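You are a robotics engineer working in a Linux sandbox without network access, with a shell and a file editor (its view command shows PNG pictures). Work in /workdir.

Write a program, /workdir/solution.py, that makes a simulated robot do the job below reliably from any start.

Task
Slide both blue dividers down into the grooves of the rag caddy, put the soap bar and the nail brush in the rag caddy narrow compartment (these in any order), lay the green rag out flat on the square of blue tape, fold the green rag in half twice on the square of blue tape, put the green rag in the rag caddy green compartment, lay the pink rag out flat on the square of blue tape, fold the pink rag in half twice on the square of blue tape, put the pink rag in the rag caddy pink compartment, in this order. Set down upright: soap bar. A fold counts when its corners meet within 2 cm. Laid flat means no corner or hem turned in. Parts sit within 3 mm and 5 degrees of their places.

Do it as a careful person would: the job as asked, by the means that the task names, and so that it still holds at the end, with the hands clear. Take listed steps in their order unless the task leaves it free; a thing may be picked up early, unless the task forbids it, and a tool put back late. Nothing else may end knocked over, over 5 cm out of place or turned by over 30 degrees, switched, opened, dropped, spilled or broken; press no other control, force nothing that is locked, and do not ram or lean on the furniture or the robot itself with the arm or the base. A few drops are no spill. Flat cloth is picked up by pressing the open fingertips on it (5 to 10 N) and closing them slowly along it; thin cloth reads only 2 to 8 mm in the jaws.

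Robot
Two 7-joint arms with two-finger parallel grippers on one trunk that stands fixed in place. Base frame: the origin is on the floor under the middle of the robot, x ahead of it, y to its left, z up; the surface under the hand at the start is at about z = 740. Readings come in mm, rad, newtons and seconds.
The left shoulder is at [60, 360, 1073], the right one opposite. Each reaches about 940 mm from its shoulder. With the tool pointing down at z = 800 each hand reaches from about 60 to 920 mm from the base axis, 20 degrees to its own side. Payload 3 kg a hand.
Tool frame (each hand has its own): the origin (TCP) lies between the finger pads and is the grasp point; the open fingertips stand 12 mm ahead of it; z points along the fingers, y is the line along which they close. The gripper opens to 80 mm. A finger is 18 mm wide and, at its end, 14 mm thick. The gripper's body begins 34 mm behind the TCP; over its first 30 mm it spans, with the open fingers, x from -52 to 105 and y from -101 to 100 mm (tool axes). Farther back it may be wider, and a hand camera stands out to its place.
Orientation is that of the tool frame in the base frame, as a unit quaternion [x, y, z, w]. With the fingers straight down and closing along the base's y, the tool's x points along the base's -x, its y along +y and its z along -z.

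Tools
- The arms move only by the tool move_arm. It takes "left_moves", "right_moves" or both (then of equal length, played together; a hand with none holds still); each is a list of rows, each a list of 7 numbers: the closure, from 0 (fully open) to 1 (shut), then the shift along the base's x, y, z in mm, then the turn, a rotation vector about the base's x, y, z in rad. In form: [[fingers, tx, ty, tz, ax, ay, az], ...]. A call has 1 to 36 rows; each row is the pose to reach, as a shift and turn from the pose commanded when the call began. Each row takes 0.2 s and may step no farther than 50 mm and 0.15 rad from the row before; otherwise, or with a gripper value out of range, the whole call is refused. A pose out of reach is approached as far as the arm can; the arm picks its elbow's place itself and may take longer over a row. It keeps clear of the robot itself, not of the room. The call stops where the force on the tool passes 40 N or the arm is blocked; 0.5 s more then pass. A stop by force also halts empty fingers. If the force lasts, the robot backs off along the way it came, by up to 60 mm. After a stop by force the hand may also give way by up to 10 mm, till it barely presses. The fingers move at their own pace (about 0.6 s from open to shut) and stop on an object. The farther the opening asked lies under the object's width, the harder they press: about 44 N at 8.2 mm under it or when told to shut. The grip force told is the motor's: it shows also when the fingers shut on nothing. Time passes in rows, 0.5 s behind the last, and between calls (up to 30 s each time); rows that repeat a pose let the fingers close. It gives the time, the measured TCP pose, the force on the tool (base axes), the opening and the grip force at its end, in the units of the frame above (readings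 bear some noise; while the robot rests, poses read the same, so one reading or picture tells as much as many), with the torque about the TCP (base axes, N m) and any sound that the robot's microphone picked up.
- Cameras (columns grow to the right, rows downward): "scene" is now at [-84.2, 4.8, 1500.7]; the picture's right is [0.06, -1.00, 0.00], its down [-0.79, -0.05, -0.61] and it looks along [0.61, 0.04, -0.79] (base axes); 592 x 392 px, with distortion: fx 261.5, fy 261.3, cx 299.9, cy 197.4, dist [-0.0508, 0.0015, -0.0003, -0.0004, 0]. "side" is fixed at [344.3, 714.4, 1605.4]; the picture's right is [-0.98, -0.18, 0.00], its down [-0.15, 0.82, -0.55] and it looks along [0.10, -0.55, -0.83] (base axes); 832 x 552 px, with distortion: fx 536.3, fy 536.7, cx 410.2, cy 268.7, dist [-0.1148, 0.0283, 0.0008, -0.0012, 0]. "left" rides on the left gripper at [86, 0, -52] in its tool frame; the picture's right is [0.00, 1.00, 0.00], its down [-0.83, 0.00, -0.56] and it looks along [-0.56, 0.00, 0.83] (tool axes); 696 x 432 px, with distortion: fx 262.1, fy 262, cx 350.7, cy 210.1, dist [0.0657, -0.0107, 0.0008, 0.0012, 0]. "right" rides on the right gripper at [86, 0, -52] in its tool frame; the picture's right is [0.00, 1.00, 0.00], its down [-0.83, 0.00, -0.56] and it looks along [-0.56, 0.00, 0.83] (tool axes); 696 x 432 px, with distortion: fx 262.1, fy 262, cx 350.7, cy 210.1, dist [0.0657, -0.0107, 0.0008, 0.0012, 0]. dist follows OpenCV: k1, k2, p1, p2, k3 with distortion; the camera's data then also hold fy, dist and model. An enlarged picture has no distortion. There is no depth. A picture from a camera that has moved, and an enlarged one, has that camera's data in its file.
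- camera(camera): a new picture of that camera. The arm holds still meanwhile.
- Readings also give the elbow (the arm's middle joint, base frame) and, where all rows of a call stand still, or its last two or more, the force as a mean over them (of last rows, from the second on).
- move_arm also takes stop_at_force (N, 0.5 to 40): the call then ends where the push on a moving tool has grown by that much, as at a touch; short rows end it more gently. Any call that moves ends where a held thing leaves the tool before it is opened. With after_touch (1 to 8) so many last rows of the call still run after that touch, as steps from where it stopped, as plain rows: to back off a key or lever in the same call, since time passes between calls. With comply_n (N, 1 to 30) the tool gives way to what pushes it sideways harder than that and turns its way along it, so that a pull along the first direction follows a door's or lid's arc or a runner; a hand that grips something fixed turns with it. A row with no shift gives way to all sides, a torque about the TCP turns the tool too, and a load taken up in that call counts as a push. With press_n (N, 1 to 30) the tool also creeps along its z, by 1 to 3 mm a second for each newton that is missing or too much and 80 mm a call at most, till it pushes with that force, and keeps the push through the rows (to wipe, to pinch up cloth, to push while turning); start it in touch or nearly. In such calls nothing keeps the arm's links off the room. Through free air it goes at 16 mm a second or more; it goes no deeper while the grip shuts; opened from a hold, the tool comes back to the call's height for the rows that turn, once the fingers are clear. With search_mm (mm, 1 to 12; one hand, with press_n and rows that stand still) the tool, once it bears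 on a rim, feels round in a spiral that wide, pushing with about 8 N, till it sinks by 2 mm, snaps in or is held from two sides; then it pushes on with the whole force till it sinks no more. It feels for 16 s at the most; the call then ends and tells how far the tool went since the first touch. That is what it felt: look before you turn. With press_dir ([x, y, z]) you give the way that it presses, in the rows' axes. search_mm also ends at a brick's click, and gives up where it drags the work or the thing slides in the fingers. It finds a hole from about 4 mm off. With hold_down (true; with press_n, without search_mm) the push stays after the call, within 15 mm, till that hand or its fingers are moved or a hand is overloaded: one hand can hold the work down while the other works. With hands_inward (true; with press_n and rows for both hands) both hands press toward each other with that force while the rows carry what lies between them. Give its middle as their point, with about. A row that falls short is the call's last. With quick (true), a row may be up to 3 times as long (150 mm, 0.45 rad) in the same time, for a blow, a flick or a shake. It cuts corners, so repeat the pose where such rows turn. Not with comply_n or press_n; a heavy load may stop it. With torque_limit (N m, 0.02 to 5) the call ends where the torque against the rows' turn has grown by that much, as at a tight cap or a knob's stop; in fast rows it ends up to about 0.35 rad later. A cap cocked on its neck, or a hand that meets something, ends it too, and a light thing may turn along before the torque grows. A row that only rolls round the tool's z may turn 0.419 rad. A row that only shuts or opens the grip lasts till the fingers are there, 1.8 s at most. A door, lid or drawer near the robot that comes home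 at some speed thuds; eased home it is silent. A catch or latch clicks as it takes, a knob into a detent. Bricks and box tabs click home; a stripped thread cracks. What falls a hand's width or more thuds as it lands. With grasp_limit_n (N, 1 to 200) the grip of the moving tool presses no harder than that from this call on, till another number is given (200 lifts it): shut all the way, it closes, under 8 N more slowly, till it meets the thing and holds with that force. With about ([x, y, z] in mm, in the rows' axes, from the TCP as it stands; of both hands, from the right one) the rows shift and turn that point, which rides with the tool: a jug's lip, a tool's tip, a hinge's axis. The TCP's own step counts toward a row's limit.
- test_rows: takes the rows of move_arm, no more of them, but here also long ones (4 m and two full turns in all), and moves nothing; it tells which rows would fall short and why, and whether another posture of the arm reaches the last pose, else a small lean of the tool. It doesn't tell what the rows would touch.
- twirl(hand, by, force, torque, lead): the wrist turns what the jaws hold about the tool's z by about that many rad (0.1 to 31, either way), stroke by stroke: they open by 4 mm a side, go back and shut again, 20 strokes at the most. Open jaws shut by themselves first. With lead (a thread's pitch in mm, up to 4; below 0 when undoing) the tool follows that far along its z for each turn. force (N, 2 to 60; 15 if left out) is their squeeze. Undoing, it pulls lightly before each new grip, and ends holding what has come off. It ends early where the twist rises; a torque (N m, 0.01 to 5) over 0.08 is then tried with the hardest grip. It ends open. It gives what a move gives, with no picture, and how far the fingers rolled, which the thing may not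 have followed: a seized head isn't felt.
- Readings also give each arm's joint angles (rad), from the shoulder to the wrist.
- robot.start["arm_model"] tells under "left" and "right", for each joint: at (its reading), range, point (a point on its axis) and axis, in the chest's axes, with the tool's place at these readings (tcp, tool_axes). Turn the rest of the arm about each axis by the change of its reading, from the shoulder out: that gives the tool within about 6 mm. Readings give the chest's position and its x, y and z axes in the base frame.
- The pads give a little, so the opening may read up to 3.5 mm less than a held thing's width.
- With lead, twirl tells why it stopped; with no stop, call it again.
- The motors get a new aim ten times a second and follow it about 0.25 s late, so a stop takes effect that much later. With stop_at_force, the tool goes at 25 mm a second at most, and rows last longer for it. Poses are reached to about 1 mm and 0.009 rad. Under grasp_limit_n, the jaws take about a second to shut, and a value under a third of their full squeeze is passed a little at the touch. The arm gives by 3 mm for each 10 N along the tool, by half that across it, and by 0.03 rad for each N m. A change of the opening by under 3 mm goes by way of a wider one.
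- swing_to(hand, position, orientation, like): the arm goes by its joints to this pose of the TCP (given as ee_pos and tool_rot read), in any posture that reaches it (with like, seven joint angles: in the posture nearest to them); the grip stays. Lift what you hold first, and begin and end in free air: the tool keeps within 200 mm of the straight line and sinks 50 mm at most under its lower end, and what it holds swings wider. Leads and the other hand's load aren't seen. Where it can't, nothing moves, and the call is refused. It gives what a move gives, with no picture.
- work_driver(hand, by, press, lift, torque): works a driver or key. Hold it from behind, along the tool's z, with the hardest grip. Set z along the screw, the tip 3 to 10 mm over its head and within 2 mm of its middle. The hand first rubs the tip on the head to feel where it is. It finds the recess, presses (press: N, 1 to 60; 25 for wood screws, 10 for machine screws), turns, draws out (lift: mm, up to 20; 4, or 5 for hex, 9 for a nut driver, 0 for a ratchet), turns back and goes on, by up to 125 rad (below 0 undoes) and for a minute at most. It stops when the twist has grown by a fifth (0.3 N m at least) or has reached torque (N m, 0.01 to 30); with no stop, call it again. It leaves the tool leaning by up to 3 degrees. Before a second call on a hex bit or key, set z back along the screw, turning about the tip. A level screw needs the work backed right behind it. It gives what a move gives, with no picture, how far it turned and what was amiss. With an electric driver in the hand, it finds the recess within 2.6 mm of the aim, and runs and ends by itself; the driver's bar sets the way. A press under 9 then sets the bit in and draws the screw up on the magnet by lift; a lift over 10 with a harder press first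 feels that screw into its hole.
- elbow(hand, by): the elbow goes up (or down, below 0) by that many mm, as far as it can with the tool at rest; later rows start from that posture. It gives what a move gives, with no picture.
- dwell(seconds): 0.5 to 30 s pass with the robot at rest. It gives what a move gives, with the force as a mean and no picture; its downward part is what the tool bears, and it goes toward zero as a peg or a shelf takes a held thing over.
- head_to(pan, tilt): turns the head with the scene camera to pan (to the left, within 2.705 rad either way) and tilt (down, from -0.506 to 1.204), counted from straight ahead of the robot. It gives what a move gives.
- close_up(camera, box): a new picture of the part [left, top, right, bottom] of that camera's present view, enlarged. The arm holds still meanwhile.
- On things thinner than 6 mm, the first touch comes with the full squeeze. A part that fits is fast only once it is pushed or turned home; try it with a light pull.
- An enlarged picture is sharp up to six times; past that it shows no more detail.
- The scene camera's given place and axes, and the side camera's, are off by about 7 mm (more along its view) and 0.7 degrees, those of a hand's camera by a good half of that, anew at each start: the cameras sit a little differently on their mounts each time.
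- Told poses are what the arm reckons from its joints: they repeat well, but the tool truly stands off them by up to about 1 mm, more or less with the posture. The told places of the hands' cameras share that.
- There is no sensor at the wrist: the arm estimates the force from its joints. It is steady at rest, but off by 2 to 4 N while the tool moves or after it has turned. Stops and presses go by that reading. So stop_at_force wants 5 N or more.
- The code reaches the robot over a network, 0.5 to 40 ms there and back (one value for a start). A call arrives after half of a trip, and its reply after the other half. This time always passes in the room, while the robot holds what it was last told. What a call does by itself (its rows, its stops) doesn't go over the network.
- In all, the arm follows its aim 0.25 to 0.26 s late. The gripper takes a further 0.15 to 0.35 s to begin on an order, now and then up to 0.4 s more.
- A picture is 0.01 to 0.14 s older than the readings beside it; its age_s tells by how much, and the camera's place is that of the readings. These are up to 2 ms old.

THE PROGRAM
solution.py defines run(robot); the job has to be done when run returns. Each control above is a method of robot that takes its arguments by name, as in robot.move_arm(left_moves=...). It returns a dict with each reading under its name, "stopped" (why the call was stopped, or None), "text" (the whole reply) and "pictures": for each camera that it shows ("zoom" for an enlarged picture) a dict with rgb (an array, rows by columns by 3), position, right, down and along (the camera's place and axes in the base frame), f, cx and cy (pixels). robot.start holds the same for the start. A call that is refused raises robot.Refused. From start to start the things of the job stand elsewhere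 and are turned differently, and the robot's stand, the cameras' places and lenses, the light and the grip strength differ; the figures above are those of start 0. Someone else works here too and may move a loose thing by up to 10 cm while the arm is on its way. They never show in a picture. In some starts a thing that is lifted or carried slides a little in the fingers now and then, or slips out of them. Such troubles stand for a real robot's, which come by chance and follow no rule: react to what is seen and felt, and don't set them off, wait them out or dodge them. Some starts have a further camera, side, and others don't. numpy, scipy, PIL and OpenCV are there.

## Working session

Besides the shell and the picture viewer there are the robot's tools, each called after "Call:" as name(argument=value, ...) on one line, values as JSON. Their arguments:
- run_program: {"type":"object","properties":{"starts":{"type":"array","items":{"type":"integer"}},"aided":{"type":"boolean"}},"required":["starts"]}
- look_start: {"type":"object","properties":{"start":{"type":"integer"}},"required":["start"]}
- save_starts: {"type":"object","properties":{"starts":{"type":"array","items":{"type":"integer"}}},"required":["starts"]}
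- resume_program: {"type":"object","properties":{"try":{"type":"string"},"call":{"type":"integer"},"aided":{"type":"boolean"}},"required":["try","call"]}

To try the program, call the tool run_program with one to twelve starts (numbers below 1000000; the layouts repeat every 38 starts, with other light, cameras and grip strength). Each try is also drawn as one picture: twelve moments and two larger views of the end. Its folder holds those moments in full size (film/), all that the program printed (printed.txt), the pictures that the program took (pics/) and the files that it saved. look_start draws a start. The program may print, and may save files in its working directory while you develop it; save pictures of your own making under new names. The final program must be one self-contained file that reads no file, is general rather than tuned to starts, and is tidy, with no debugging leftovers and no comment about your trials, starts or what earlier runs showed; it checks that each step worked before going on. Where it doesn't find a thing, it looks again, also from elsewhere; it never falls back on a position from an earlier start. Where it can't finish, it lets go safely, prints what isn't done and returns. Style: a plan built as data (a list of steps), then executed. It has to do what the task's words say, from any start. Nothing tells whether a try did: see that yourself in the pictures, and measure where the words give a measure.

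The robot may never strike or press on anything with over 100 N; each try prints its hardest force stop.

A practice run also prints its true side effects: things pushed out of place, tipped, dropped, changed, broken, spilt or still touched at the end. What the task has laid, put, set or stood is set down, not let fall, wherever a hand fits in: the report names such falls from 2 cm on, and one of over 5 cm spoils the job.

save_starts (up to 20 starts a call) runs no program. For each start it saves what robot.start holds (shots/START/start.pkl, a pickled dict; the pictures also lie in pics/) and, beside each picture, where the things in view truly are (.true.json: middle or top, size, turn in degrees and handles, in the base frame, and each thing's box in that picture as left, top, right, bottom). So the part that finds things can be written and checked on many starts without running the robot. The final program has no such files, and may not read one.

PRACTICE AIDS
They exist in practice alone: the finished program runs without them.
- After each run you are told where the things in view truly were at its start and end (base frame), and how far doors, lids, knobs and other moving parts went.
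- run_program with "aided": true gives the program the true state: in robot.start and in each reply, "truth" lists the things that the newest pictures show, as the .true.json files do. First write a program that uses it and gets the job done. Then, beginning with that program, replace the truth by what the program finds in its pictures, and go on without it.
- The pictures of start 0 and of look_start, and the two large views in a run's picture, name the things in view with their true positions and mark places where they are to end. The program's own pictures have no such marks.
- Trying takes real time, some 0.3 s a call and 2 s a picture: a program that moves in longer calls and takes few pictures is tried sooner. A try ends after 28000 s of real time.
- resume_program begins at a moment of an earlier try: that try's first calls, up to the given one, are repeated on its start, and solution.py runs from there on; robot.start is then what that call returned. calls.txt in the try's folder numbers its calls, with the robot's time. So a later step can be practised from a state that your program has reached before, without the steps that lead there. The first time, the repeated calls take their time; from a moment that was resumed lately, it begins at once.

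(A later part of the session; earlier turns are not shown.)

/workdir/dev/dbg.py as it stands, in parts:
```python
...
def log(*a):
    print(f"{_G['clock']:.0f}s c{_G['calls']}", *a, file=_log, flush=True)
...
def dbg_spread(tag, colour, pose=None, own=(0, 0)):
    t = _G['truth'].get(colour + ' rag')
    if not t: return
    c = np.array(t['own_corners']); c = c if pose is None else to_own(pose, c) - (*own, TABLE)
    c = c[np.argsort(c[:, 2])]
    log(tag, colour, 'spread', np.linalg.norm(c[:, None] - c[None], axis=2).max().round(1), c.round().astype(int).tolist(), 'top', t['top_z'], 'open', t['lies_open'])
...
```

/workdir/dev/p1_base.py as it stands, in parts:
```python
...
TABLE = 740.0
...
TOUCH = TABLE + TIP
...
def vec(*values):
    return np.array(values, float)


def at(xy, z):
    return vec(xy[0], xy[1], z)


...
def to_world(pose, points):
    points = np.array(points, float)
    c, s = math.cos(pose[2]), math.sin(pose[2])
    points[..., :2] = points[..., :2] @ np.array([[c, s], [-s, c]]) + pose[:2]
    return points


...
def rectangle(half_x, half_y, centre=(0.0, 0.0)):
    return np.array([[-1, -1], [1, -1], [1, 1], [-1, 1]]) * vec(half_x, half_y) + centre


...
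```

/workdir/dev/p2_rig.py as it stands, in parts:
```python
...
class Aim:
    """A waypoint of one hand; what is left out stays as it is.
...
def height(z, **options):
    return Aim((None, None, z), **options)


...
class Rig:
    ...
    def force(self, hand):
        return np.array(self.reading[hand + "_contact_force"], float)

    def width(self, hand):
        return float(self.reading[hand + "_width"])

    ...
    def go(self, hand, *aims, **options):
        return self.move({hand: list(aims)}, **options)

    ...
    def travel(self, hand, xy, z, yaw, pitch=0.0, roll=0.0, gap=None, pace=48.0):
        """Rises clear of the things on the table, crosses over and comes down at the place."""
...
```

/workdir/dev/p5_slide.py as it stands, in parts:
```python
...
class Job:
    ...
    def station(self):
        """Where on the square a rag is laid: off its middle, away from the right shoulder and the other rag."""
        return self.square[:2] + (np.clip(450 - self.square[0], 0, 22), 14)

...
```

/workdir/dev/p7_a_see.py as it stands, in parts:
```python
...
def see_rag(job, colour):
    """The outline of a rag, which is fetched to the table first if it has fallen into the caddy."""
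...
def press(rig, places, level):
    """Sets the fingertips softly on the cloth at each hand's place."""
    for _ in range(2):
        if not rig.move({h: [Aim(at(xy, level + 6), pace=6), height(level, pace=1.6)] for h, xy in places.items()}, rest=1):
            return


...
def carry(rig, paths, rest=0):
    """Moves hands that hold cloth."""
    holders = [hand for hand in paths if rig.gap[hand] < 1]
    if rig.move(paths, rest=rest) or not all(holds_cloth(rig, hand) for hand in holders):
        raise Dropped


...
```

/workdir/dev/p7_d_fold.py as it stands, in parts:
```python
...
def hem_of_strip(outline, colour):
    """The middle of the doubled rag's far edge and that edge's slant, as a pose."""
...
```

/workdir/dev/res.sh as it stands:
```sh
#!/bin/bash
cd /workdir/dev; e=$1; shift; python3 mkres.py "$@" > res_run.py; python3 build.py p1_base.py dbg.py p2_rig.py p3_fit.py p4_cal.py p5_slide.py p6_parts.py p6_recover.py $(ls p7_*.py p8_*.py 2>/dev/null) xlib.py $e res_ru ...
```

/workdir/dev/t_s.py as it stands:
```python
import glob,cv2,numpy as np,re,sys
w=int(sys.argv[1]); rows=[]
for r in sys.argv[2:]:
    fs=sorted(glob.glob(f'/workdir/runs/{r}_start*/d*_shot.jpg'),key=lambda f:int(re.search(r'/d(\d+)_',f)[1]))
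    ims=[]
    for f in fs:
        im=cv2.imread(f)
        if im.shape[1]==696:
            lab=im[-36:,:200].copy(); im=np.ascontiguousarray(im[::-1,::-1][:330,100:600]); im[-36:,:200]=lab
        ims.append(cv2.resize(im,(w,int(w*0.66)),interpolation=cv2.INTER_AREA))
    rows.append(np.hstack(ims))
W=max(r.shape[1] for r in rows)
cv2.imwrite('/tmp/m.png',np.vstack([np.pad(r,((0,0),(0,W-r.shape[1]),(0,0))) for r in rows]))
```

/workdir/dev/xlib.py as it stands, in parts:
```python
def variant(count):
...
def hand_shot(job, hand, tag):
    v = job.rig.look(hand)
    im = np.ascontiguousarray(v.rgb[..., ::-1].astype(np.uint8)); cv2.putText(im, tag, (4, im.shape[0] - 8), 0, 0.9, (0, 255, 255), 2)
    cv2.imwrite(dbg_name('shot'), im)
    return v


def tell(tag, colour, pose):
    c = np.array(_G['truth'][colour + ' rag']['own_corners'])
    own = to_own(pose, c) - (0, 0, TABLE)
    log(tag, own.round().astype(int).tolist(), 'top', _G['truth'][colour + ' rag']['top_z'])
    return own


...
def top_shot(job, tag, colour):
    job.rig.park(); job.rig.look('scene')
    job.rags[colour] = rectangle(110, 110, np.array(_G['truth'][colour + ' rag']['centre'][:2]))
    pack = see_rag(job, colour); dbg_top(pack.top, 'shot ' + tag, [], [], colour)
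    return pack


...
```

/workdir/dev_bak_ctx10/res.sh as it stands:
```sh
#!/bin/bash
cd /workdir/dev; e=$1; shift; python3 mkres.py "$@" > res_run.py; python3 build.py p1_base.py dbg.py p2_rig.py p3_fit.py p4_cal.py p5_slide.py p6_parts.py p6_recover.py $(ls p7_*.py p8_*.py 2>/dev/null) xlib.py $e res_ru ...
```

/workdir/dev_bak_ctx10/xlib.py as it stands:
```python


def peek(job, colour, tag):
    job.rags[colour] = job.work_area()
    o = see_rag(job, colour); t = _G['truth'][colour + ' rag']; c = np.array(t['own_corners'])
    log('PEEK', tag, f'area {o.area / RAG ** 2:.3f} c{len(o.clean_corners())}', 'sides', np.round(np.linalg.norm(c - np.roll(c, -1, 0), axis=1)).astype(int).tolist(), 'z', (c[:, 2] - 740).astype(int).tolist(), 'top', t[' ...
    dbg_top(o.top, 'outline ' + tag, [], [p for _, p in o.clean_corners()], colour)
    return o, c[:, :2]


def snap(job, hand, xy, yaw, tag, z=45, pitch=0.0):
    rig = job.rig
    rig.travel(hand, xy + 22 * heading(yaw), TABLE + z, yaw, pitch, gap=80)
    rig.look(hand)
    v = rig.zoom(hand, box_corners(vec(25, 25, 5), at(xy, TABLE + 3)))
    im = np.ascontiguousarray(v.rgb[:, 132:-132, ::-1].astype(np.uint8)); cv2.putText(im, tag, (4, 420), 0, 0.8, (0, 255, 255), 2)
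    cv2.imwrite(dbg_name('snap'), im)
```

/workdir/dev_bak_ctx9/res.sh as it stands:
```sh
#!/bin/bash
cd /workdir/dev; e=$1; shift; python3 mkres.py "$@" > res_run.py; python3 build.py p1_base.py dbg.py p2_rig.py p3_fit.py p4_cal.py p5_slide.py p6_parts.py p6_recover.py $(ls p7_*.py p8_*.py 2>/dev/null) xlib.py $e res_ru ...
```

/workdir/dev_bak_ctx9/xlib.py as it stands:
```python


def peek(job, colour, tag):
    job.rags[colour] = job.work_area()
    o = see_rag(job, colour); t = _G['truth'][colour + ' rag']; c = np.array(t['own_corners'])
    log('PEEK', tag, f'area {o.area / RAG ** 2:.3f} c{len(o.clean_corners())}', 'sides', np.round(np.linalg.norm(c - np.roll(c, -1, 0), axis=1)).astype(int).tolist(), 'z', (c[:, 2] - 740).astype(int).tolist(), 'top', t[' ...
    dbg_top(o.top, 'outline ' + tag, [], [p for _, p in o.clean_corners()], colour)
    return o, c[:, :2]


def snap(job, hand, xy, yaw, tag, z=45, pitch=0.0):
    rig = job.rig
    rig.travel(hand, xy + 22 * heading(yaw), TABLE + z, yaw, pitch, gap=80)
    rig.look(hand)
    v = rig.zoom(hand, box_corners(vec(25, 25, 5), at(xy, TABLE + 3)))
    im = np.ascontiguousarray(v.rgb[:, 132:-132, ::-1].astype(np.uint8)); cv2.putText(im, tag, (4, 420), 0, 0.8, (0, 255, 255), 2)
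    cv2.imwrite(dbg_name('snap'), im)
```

View /tmp/m.png

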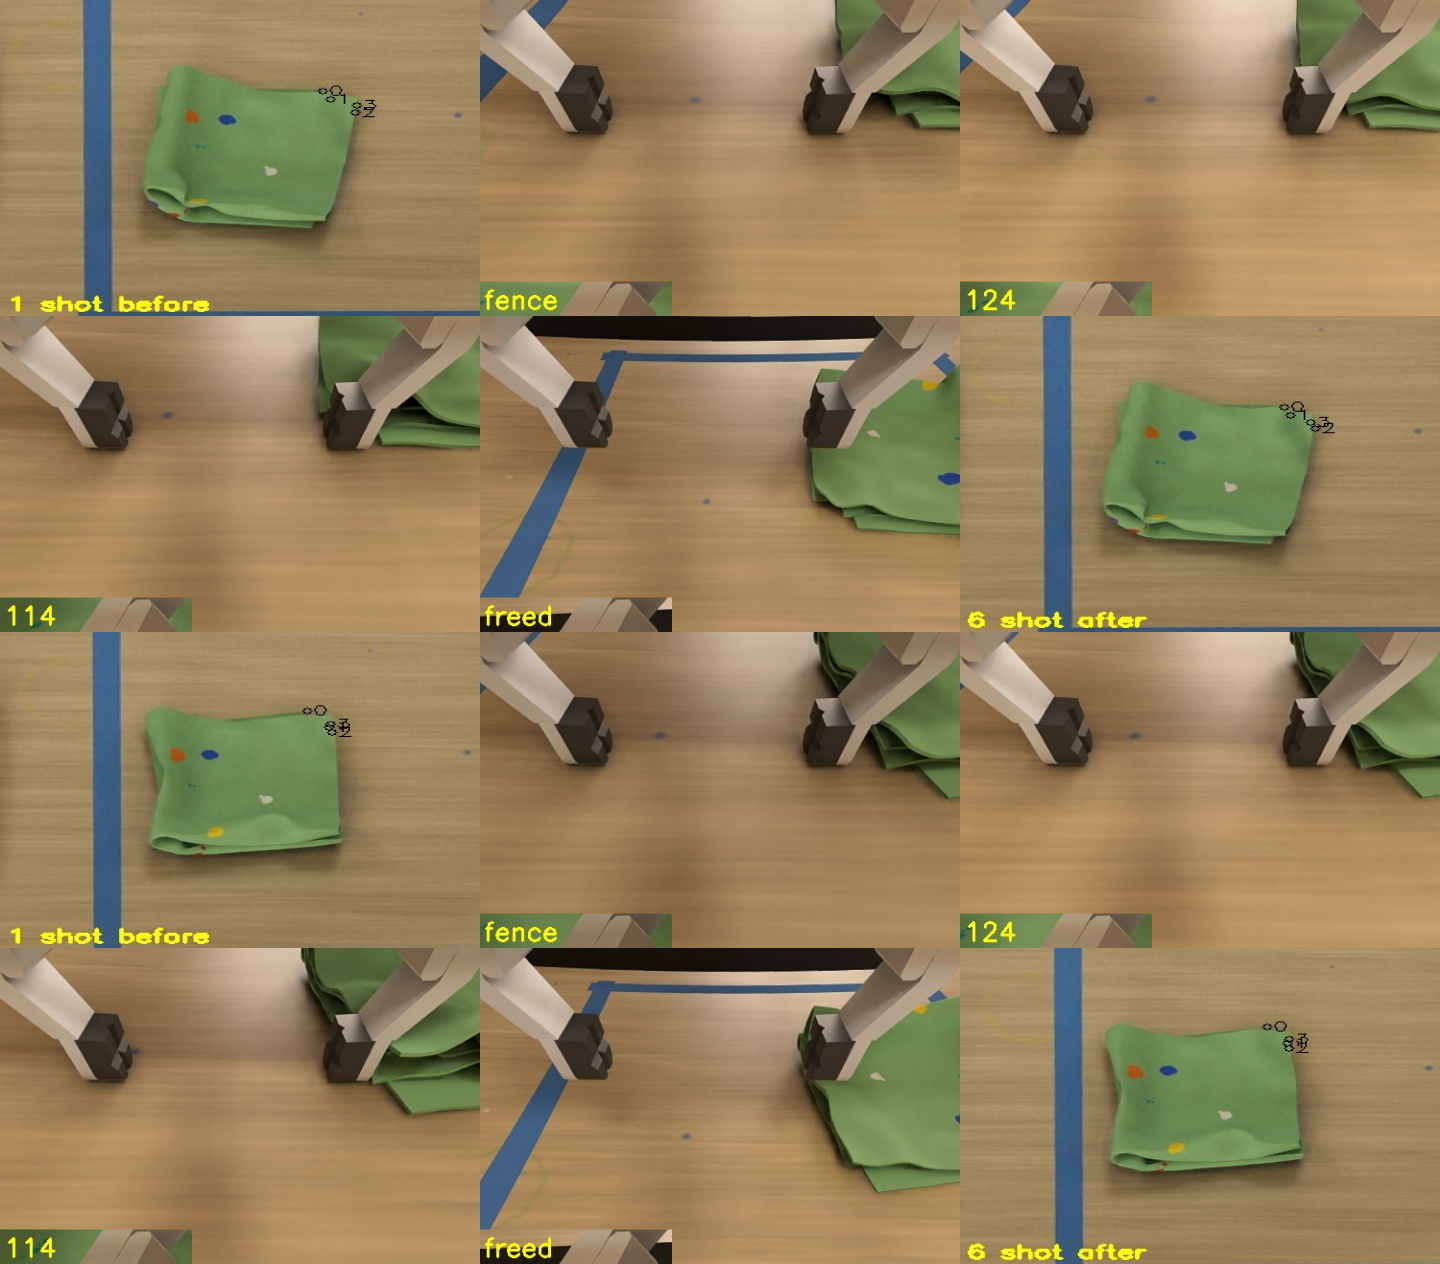

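```bash
cd /workdir/dev
cat >> xlib.py <<'EOF'


def single2(job, colour, gap=80, at_x=-60, off=0, pre=0.8, prepare='dents', push=0.0):
    rig, hem = job.rig, hem_of_strip(job.outline, colour)
    tell('strip', colour, hem)
    yaw = hem[2] - math.pi
    spots = {'dents': [(-40, 0), (0, 0), (40, 0)], 'iron': [(-90, 14), (-45, 14), (0, 14), (45, 14), (90, 14)], 'pinch': [], 'none': []}[prepare]
    rig.travel('left', to_world(hem, vec(-122, spots[0][0] if spots else 0)), TABLE + 45, yaw, gap=spots[0][1] if spots else gap)
    aims = []
    for y, g in spots:
        xy = to_world(hem, vec(-124, y))
        aims += [Aim(at(xy, TABLE + 38), pace=25), height(TOUCH + 8, pace=12), height(TOUCH, pace=3), height(TOUCH), height(TABLE + 38, pace=25)]
    if aims: rig.go('left', *aims)
    if prepare == 'pinch':
        xy = to_world(hem, vec(-114, off))
        rig.go('left', Aim(at(xy, TABLE + 38))); press(rig, {'left': xy}, TOUCH + 1)
        rig.go('left', Aim(gap=0)); log('pre width', rig.width('left')); rig.go('left', Aim(gap=gap)); rig.go('left', height(TABLE + 45, pace=20))
    xy = to_world(hem, vec(at_x, off))
    rig.go('left', Aim(at(xy, TABLE + 45), gap=gap), rest=1)
    hand_shot(job, 'left', 'ready'); tell('ready', colour, hem)
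    press(rig, {'left': xy}, TOUCH - push + 1)
    log('pressed', rig.force('left')[2], rig.reading['left_torque'])
    rig.go('left', Aim(gap=0))
    log('widths', rig.width('left'))
    hand_shot(job, 'left', 'pinched'); tell('pinched', colour, hem)
    y = job.square[1] - 15; top = 146 - (gap - 56) / 2; x = xy[0]
    carry(rig, {'left': [height(TABLE + 60, pace=25), height(TABLE + top + 8, pace=35), Aim((None, y - 130, None), -math.pi, pace=30)]}, rest=2)
    hand_shot(job, 'left', 'hung'); tell('hung', colour, vec(x - at_x, y - 130, 0)); log('widths', rig.width('left'))
    ramp = ((-130, top - 8, pre), (-130, top - 22, pre), (20, top - 52, pre), (80, 66 - (gap - 56) / 4, min(pre, 0.7)), (125, 32, 0.4))
    carry(rig, {'left': [Aim((None, y + dy, TABLE + dz), roll=roll, pace=25) for dy, dz, roll in ramp]})
    rig.go('left', Aim(gap=24))
    rig.go('left', Aim((None, y + 160, TABLE + 50), pace=12), height(TABLE + 90, roll=0, pace=20))
    tell('open', colour, vec(x - at_x, y, 0))
    top_shot(job, 'end', colour)
    dbg_spread('SINGLE', colour)
EOF
cat > x2.py <<'EOF'

def exp(job, tag):
    colour = 'green'
    options = [dict(), dict(prepare='pinch'), dict(prepare='iron', at_x=-52, gap=68)][variant(3)]
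    log('variant', options)
    job.rags[colour] = rectangle(90, 150, job.station()); job.outline = see_rag(job, colour)
    single2(job, colour, **options)
EOF
echo 0 > counter; ./res.sh x2.py 045:2:174
```

```text
3020 lines
```

Call:
resume_program(try="045_start2", call=174, aided=true)

```text
start 2: the program ran to its end; ended at 379 s after 18 calls; force stops 0; side effects: none; picture: runs/069_start2/film.png
truly, at the start (base frame, mm): rag caddy middle [420.0, 228.0, 760.0], turned 179.0 degrees; divider middle [660.0, -221.0, 769.0], turned 40.0 degrees; divider middle [631.0, -188.0, 769.0], turned 40.0 degrees; soap bar middle [747.0, -119.0, 764.0], turned 130.0 degrees; rag caddy narrow compartment top [417.0, 54.0, 746.0], turned 179.0 degrees; nail brush middle [796.0, -77.0, 764.0], turned 130.0 degrees; green rag middle [353.0, -435.0, 758.0], its own corners [[291.0, -530.0, 741.0], [336.0, -447.0, 741.0], [355.0, -308.0, 741.0], [341.0, -489.0, 771.0]], 27% lying open; square of blue tape top [440.0, -140.0, 740.0], turned -90.0 degrees; rag caddy green compartment top [422.0, 337.0, 746.0], turned 179.0 degrees; pink rag middle [575.0, -434.0, 759.0], its own corners [[623.0, -445.0, 741.0], [584.0, -342.0, 750.0], [528.0, -341.0, 741.0], [549.0, -554.0, 741.0]], 34% lying open; rag caddy pink compartment top [419.0, 163.0, 746.0], turned 179.0 degrees; divider board middle [695.0, -163.0, 750.0], turned 40.0 degrees
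truly, at the end (base frame, mm): rag caddy middle [459.0, 327.0, 760.0], turned 179.0 degrees; divider middle [799.0, -360.0, 769.0], turned 41.0 degrees; divider middle [771.0, -327.0, 769.0], turned 41.0 degrees; soap bar middle [887.0, -258.0, 764.0], turned 131.0 degrees; rag caddy narrow compartment top [457.0, 154.0, 746.0], turned 179.0 degrees; nail brush middle [935.0, -216.0, 764.0], turned 131.0 degrees; green rag middle [430.0, -71.0, 747.0], its own corners [[512.0, -121.0, 741.0], [485.0, -143.0, 741.0], [490.0, -119.0, 745.0], [497.0, -117.0, 750.0]], 27% lying open; square of blue tape top [440.0, -140.0, 740.0], turned -90.0 degrees; rag caddy green compartment top [460.0, 436.0, 746.0], turned 179.0 degrees; pink rag middle [575.0, -434.0, 759.0], its own corners [[623.0, -445.0, 741.0], [584.0, -342.0, 750.0], [528.0, -341.0, 741.0], [549.0, -554.0, 741.0]], 34% lying open; rag caddy pink compartment top [458.0, 263.0, 746.0], turned 179.0 degrees
```

Call:
resume_program(try="045_start2", call=174, aided=true)

```text
start 2: the program ran to its end; ended at 379 s after 22 calls; force stops 0; side effects: none; picture: runs/070_start2/film.png
truly, at the start (base frame, mm): rag caddy middle [420.0, 228.0, 760.0], turned 179.0 degrees; divider middle [660.0, -221.0, 769.0], turned 40.0 degrees; divider middle [631.0, -188.0, 769.0], turned 40.0 degrees; soap bar middle [747.0, -119.0, 764.0], turned 130.0 degrees; rag caddy narrow compartment top [417.0, 54.0, 746.0], turned 179.0 degrees; nail brush middle [796.0, -77.0, 764.0], turned 130.0 degrees; green rag middle [353.0, -435.0, 758.0], its own corners [[291.0, -530.0, 741.0], [336.0, -447.0, 741.0], [355.0, -308.0, 741.0], [341.0, -489.0, 771.0]], 27% lying open; square of blue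 tape top [440.0, -140.0, 740.0], turned -90.0 degrees; rag caddy green compartment top [422.0, 337.0, 746.0], turned 179.0 degrees; pink rag middle [575.0, -434.0, 759.0], its own corners [[623.0, -445.0, 741.0], [584.0, -342.0, 750.0], [528.0, -341.0, 741.0], [549.0, -554.0, 741.0]], 34% lying open; rag caddy pink compartment top [419.0, 163.0, 746.0], turned 179.0 degrees; divider board middle [695.0, -163.0, 750.0], turned 40.0 degrees
truly, at the end (base frame, mm): rag caddy middle [459.0, 327.0, 760.0], turned 179.0 degrees; divider middle [799.0, -360.0, 769.0], turned 41.0 degrees; divider middle [771.0, -327.0, 769.0], turned 41.0 degrees; soap bar middle [887.0, -258.0, 764.0], turned 131.0 degrees; rag caddy narrow compartment top [457.0, 154.0, 746.0], turned 179.0 degrees; nail brush middle [935.0, -216.0, 764.0], turned 131.0 degrees; green rag middle [434.0, -62.0, 748.0], its own corners [[508.0, -110.0, 741.0], [494.0, -124.0, 741.0], [490.0, -123.0, 745.0], [497.0, -120.0, 752.0]], 24% lying open; square of blue tape top [440.0, -140.0, 740.0], turned -90.0 degrees; rag caddy green compartment top [460.0, 436.0, 746.0], turned 179.0 degrees; pink rag middle [575.0, -434.0, 759.0], its own corners [[623.0, -445.0, 741.0], [584.0, -342.0, 750.0], [528.0, -341.0, 741.0], [549.0, -554.0, 741.0]], 34% lying open; rag caddy pink compartment top [458.0, 263.0, 746.0], turned 179.0 degrees
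```

Call:
resume_program(try="045_start2", call=174, aided=true)

```text
start 2: the program ran to its end; ended at 382 s after 19 calls; force stops 0; side effects: none; picture: runs/071_start2/film.png
truly, at the start (base frame, mm): rag caddy middle [420.0, 228.0, 760.0], turned 179.0 degrees; divider middle [660.0, -221.0, 769.0], turned 40.0 degrees; divider middle [631.0, -188.0, 769.0], turned 40.0 degrees; soap bar middle [747.0, -119.0, 764.0], turned 130.0 degrees; rag caddy narrow compartment top [417.0, 54.0, 746.0], turned 179.0 degrees; nail brush middle [796.0, -77.0, 764.0], turned 130.0 degrees; green rag middle [353.0, -435.0, 758.0], its own corners [[291.0, -530.0, 741.0], [336.0, -447.0, 741.0], [355.0, -308.0, 741.0], [341.0, -489.0, 771.0]], 27% lying open; square of blue tape top [440.0, -140.0, 740.0], turned -90.0 degrees; rag caddy green compartment top [422.0, 337.0, 746.0], turned 179.0 degrees; pink rag middle [575.0, -434.0, 759.0], its own corners [[623.0, -445.0, 741.0], [584.0, -342.0, 750.0], [528.0, -341.0, 741.0], [549.0, -554.0, 741.0]], 34% lying open; rag caddy pink compartment top [419.0, 163.0, 746.0], turned 179.0 degrees; divider board middle [695.0, -163.0, 750.0], turned 40.0 degrees
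truly, at the end (base frame, mm): rag caddy middle [459.0, 327.0, 760.0], turned 179.0 degrees; divider middle [799.0, -360.0, 769.0], turned 41.0 degrees; divider middle [771.0, -327.0, 769.0], turned 41.0 degrees; soap bar middle [887.0, -258.0, 764.0], turned 131.0 degrees; rag caddy narrow compartment top [457.0, 154.0, 746.0], turned 179.0 degrees; nail brush middle [935.0, -216.0, 764.0], turned 131.0 degrees; green rag middle [433.0, -75.0, 746.0], its own corners [[510.0, -117.0, 741.0], [492.0, -131.0, 741.0], [489.0, -150.0, 743.0], [511.0, -121.0, 748.0]], 27% lying open; square of blue tape top [440.0, -140.0, 740.0], turned -90.0 degrees; rag caddy green compartment top [460.0, 436.0, 746.0], turned 179.0 degrees; pink rag middle [575.0, -434.0, 759.0], its own corners [[623.0, -445.0, 741.0], [584.0, -342.0, 750.0], [528.0, -341.0, 741.0], [549.0, -554.0, 741.0]], 34% lying open; rag caddy pink compartment top [458.0, 263.0, 746.0], turned 179.0 degrees
```

```bash
cd /workdir/dev; for r in 069 070 071; do cut -c1-150 ../runs/${r}_start2/log.txt | grep -vE "FOLD1|strip|done"; done; python3 t_s.py 440 069 070 071
```

```text
0s c1 variant {}
352s c6 ready [[-13, 135, 8], [-19, 133, 5], [-29, -127, 1], [-21, -129, 8]] top 761.0
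355s c7 pressed 3.9 [-0.07, -0.05, -0.04]
360s c8 widths 7.0
360s c9 pinched [[-6, 95, 8], [-11, 97, 6], [-25, -92, 1], [-18, -94, 7]] top 771.0
364s c11 hung [[-4, -7, 27], [-18, -6, 11], [-24, -20, 36], [-21, -31, 38]] top 896.0
364s c11 widths 6.5
371s c14 open [[8, 33, 1], [-19, 11, 1], [-14, 35, 5], [-7, 37, 10]] top 786.0
379s c18 SINGLE green spread 34.8 [[512, -121, 741], [485, -143, 741], [490, -119, 745], [497, -117, 750]] top 786.0 open 0.27
0s c1 variant {'prepare': 'pinch'}
351s c6 pre width 6.7
355s c10 ready [[-12, 129, 8], [-17, 129, 5], [-20, -133, 1], [-13, -135, 8]] top 762.0
358s c11 pressed 3.6 [0.09, -0.04, -0.01]
360s c12 widths 6.1
360s c13 pinched [[-8, 89, 8], [-14, 89, 6], [-15, -95, 1], [-8, -96, 8]] top 781.0
364s c15 hung [[2, 14, 42], [-15, 12, 33], [-19, -11, 32], [-9, -21, 37]] top 896.0
364s c15 widths 5.9
371s c18 open [[4, 44, 1], [-10, 30, 1], [-14, 31, 5], [-7, 34, 12]] top 778.0
379s c22 SINGLE green spread 22.6 [[508, -110, 741], [494, -124, 741], [490, -123, 745], [497, -120, 752]] top 778.0 open 0.24
0s c1 variant {'prepare': 'iron', 'at_x': -52, 'gap': 68}
357s c7 ready [[-15, 131, 8], [-18, 129, 5], [-25, -132, 1], [-17, -133, 8]] top 756.0
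359s c8 pressed 3.9 [0.0, -0.03, -0.07]
362s c9 widths 3.2
362s c10 pinched [[-3, 97, 9], [-7, 96, 6], [-20, -112, 1], [-5, -95, 7]] top 772.0
366s c12 hung [[-7, 6, 31], [-18, 5, 28], [-24, -7, 10], [-3, -28, 38]] top 898.0
366s c12 widths 3.2
373s c15 open [[6, 37, 1], [-12, 23, 1], [-15, 4, 3], [7, 33, 8]] top 770.0
382s c19 SINGLE green spread 39.2 [[510, -117, 741], [492, -131, 741], [489, -150, 743], [511, -121, 748]] top 770.0 open 0.27
```

View /tmp/m.png

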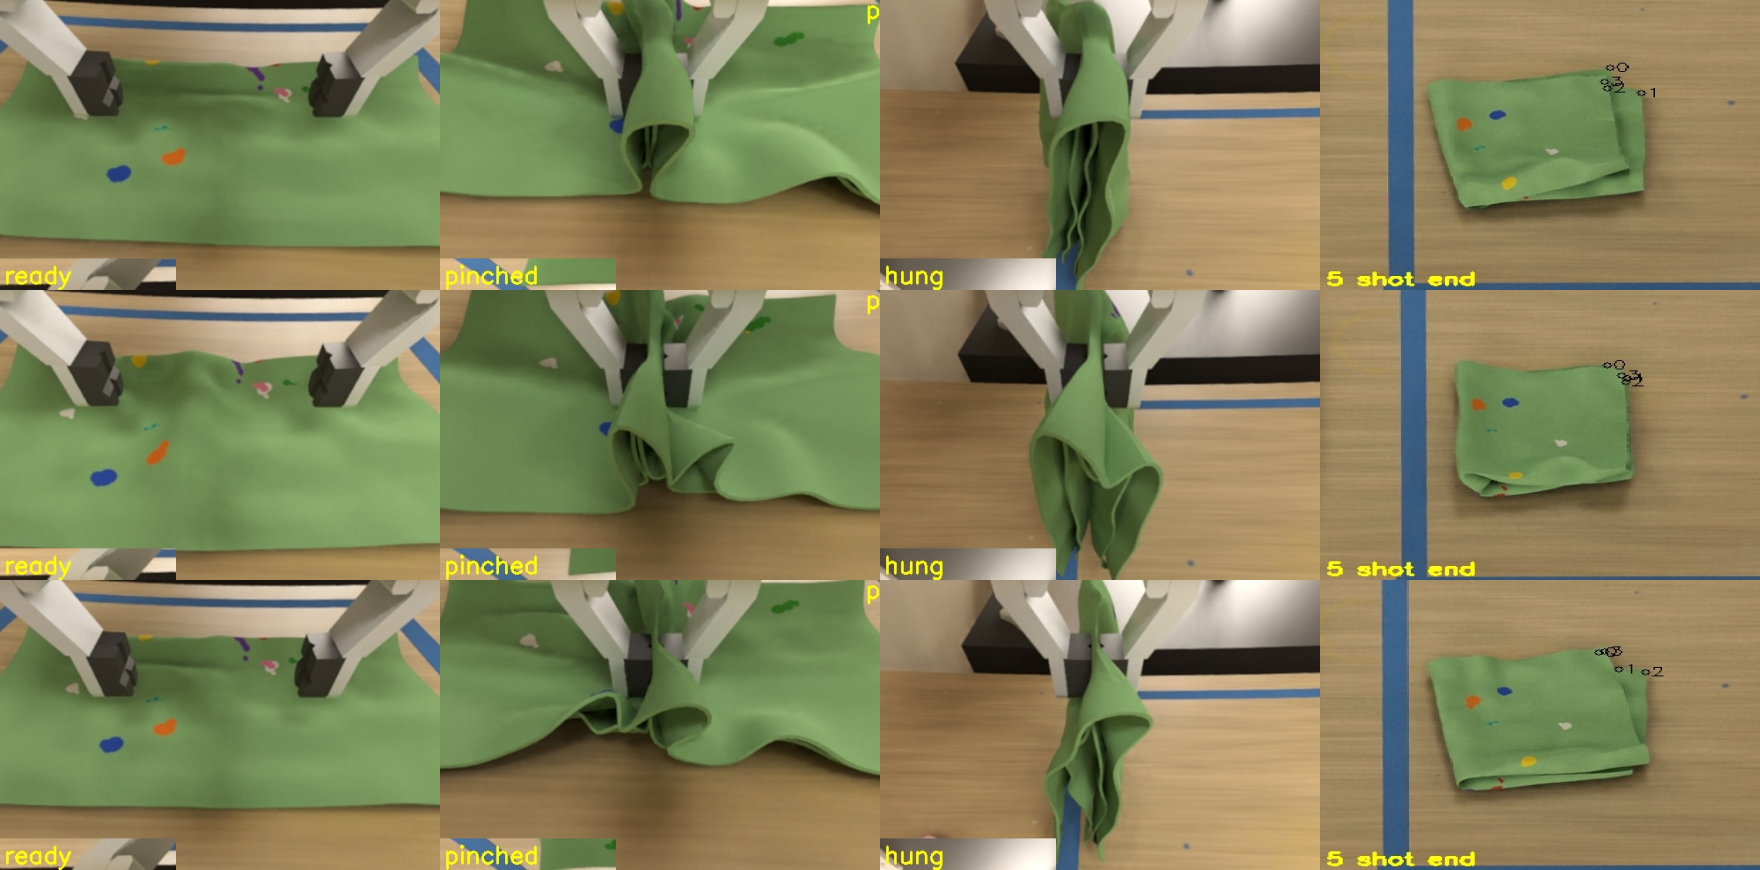

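```bash
cd /workdir/dev; ls -la; cat b.sh; cat res.sh; wc -l p*.py xlib.py x2.py
```

```text
total 384
drwxr-xr-x  3 agent agent  4096 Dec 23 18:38 .
drwxr-xr-x 11 agent agent  4096 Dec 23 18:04 ..
-rwxr-xr-x  1 agent agent   193 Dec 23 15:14 b.sh
-rw-r--r--  1 agent agent   350 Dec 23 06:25 build.py
-rwxr-xr-x  1 agent agent   168 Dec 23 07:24 bv.sh
-rw-r--r--  1 agent agent     1 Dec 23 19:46 counter
-rw-r--r--  1 agent agent 11450 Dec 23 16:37 dbg.py
-rw-r--r--  1 agent agent  2078 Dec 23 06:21 ik.py
-rw-r--r--  1 agent agent  1386 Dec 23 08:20 ikpose.py
-rw-r--r--  1 agent agent   377 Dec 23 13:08 lg.py
-rw-r--r--  1 agent agent   610 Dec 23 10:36 lint.py
-rw-r--r--  1 agent agent  1237 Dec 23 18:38 mkres.py
-rw-r--r--  1 agent agent   955 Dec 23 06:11 mont.py
-rw-r--r--  1 agent agent   588 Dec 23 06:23 off.py
-rw-r--r--  1 agent agent  1789 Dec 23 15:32 offv.py
drwxr-xr-x  2 agent agent  4096 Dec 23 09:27 old
-rw-r--r--  1 agent agent  9563 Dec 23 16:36 p1_base.py
-rw-r--r--  1 agent agent 13516 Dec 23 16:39 p2_rig.py
-rw-r--r--  1 agent agent 10616 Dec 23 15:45 p3_fit.py
-rw-r--r--  1 agent agent  1714 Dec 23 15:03 p4_cal.py
-rw-r--r--  1 agent agent 15583 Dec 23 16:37 p5_slide.py
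-rw-r--r--  1 agent agent 14175 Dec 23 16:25 p6_parts.py
-rw-r--r--  1 agent agent 18057 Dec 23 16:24 p6_recover.py
-rw-r--r--  1 agent agent 10613 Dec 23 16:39 p7_a_see.py
-rw-r--r--  1 agent agent 11092 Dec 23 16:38 p7_b_hang.py
-rw-r--r--  1 agent agent  8910 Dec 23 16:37 p7_c_flat.py
-rw-r--r--  1 agent agent  8218 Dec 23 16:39 p7_d_fold.py
-rw-r--r--  1 agent agent  1621 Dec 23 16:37 p9_plan.py
-rw-r--r--  1 agent agent  1917 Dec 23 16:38 p9_run.py
-rw-r--r--  1 agent agent  1417 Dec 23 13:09 pairs.py
-rw-r--r--  1 agent agent   734 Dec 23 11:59 plan_cloth.py
-rw-r--r--  1 agent agent  1638 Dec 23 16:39 plan_full.py
-rw-r--r--  1 agent agent   856 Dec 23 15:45 plan_rigid.py
-rw-r--r--  1 agent agent  2072 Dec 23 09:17 plan_view.py
-rwxr-xr-x  1 agent agent   254 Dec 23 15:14 res.sh
-rw-r--r--  1 agent agent  1805 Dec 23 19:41 res_run.py
-rw-r--r--  1 agent agent  1544 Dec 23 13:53 scans.py
-rw-r--r--  1 agent agent   436 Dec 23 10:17 sum.py
-rw-r--r--  1 agent agent  1353 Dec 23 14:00 t_air.py
-rw-r--r--  1 agent agent  3125 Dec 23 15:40 t_arm.py
-rw-r--r--  1 agent agent  1080 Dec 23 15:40 t_arm2.py
-rw-r--r--  1 agent agent   768 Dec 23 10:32 t_b.py
-rw-r--r--  1 agent agent  1748 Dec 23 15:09 t_brush.py
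-rw-r--r--  1 agent agent  1332 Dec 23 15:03 t_cal.py
-rw-r--r--  1 agent agent   334 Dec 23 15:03 t_cal2.py
-rw-r--r--  1 agent agent  1695 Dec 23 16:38 t_cloth.py
-rw-r--r--  1 agent agent  1924 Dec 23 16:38 t_cloth2.py
-rw-r--r--  1 agent agent  1011 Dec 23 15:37 t_dls.py
-rw-r--r--  1 agent agent  1560 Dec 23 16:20 t_found.py
-rw-r--r--  1 agent agent  1609 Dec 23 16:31 t_hem.py
-rw-r--r--  1 agent agent   898 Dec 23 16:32 t_hem2.py
-rw-r--r--  1 agent agent  1627 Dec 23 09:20 t_hull.py
-rw-r--r--  1 agent agent   651 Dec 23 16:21 t_j2.py
-rw-r--r--  1 agent agent   526 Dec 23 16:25 t_j3.py
-rw-r--r--  1 agent agent  1136 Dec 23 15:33 t_jaws.py
-rw-r--r--  1 agent agent   793 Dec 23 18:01 t_m.py
-rw-r--r--  1 agent agent  1034 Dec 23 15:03 t_pack.py
-rw-r--r--  1 agent agent  1378 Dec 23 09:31 t_plan.py
-rw-r--r--  1 agent agent   628 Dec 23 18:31 t_s.py
-rw-r--r--  1 agent agent   977 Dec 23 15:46 t_sv.py
-rw-r--r--  1 agent agent  1588 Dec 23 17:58 tr2.py
-rw-r--r--  1 agent agent     3 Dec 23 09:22 var.py
-rw-r--r--  1 agent agent  2361 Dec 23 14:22 x1.py
-rw-r--r--  1 agent agent   296 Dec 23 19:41 x2.py
-rw-r--r--  1 agent agent 18783 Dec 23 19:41 xlib.py
#!/bin/bash
cd /workdir/dev; python3 build.py p1_base.py dbg.py p2_rig.py p3_fit.py p4_cal.py p5_slide.py p6_parts.py p6_recover.py $(ls p7_*.py p8_*.py 2>/dev/null) ${1:-p9_plan.py} p9_run.py
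#!/bin/bash
cd /workdir/dev; e=$1; shift; python3 mkres.py "$@" > res_run.py; python3 build.py p1_base.py dbg.py p2_rig.py p3_fit.py p4_cal.py p5_slide.py p6_parts.py p6_recover.py $(ls p7_*.py p8_*.py 2>/dev/null) xlib.py $e res_run.py; python3 lint.py
   267 p1_base.py
   284 p2_rig.py
   205 p3_fit.py
    30 p4_cal.py
   339 p5_slide.py
   310 p6_parts.py
   329 p6_recover.py
   221 p7_a_see.py
   213 p7_b_hang.py
   175 p7_c_flat.py
   150 p7_d_fold.py
    34 p9_plan.py
    54 p9_run.py
    25 pairs.py
    22 plan_cloth.py
    35 plan_full.py
    22 plan_rigid.py
    32 plan_view.py
   316 xlib.py
     7 x2.py
  3070 total
```

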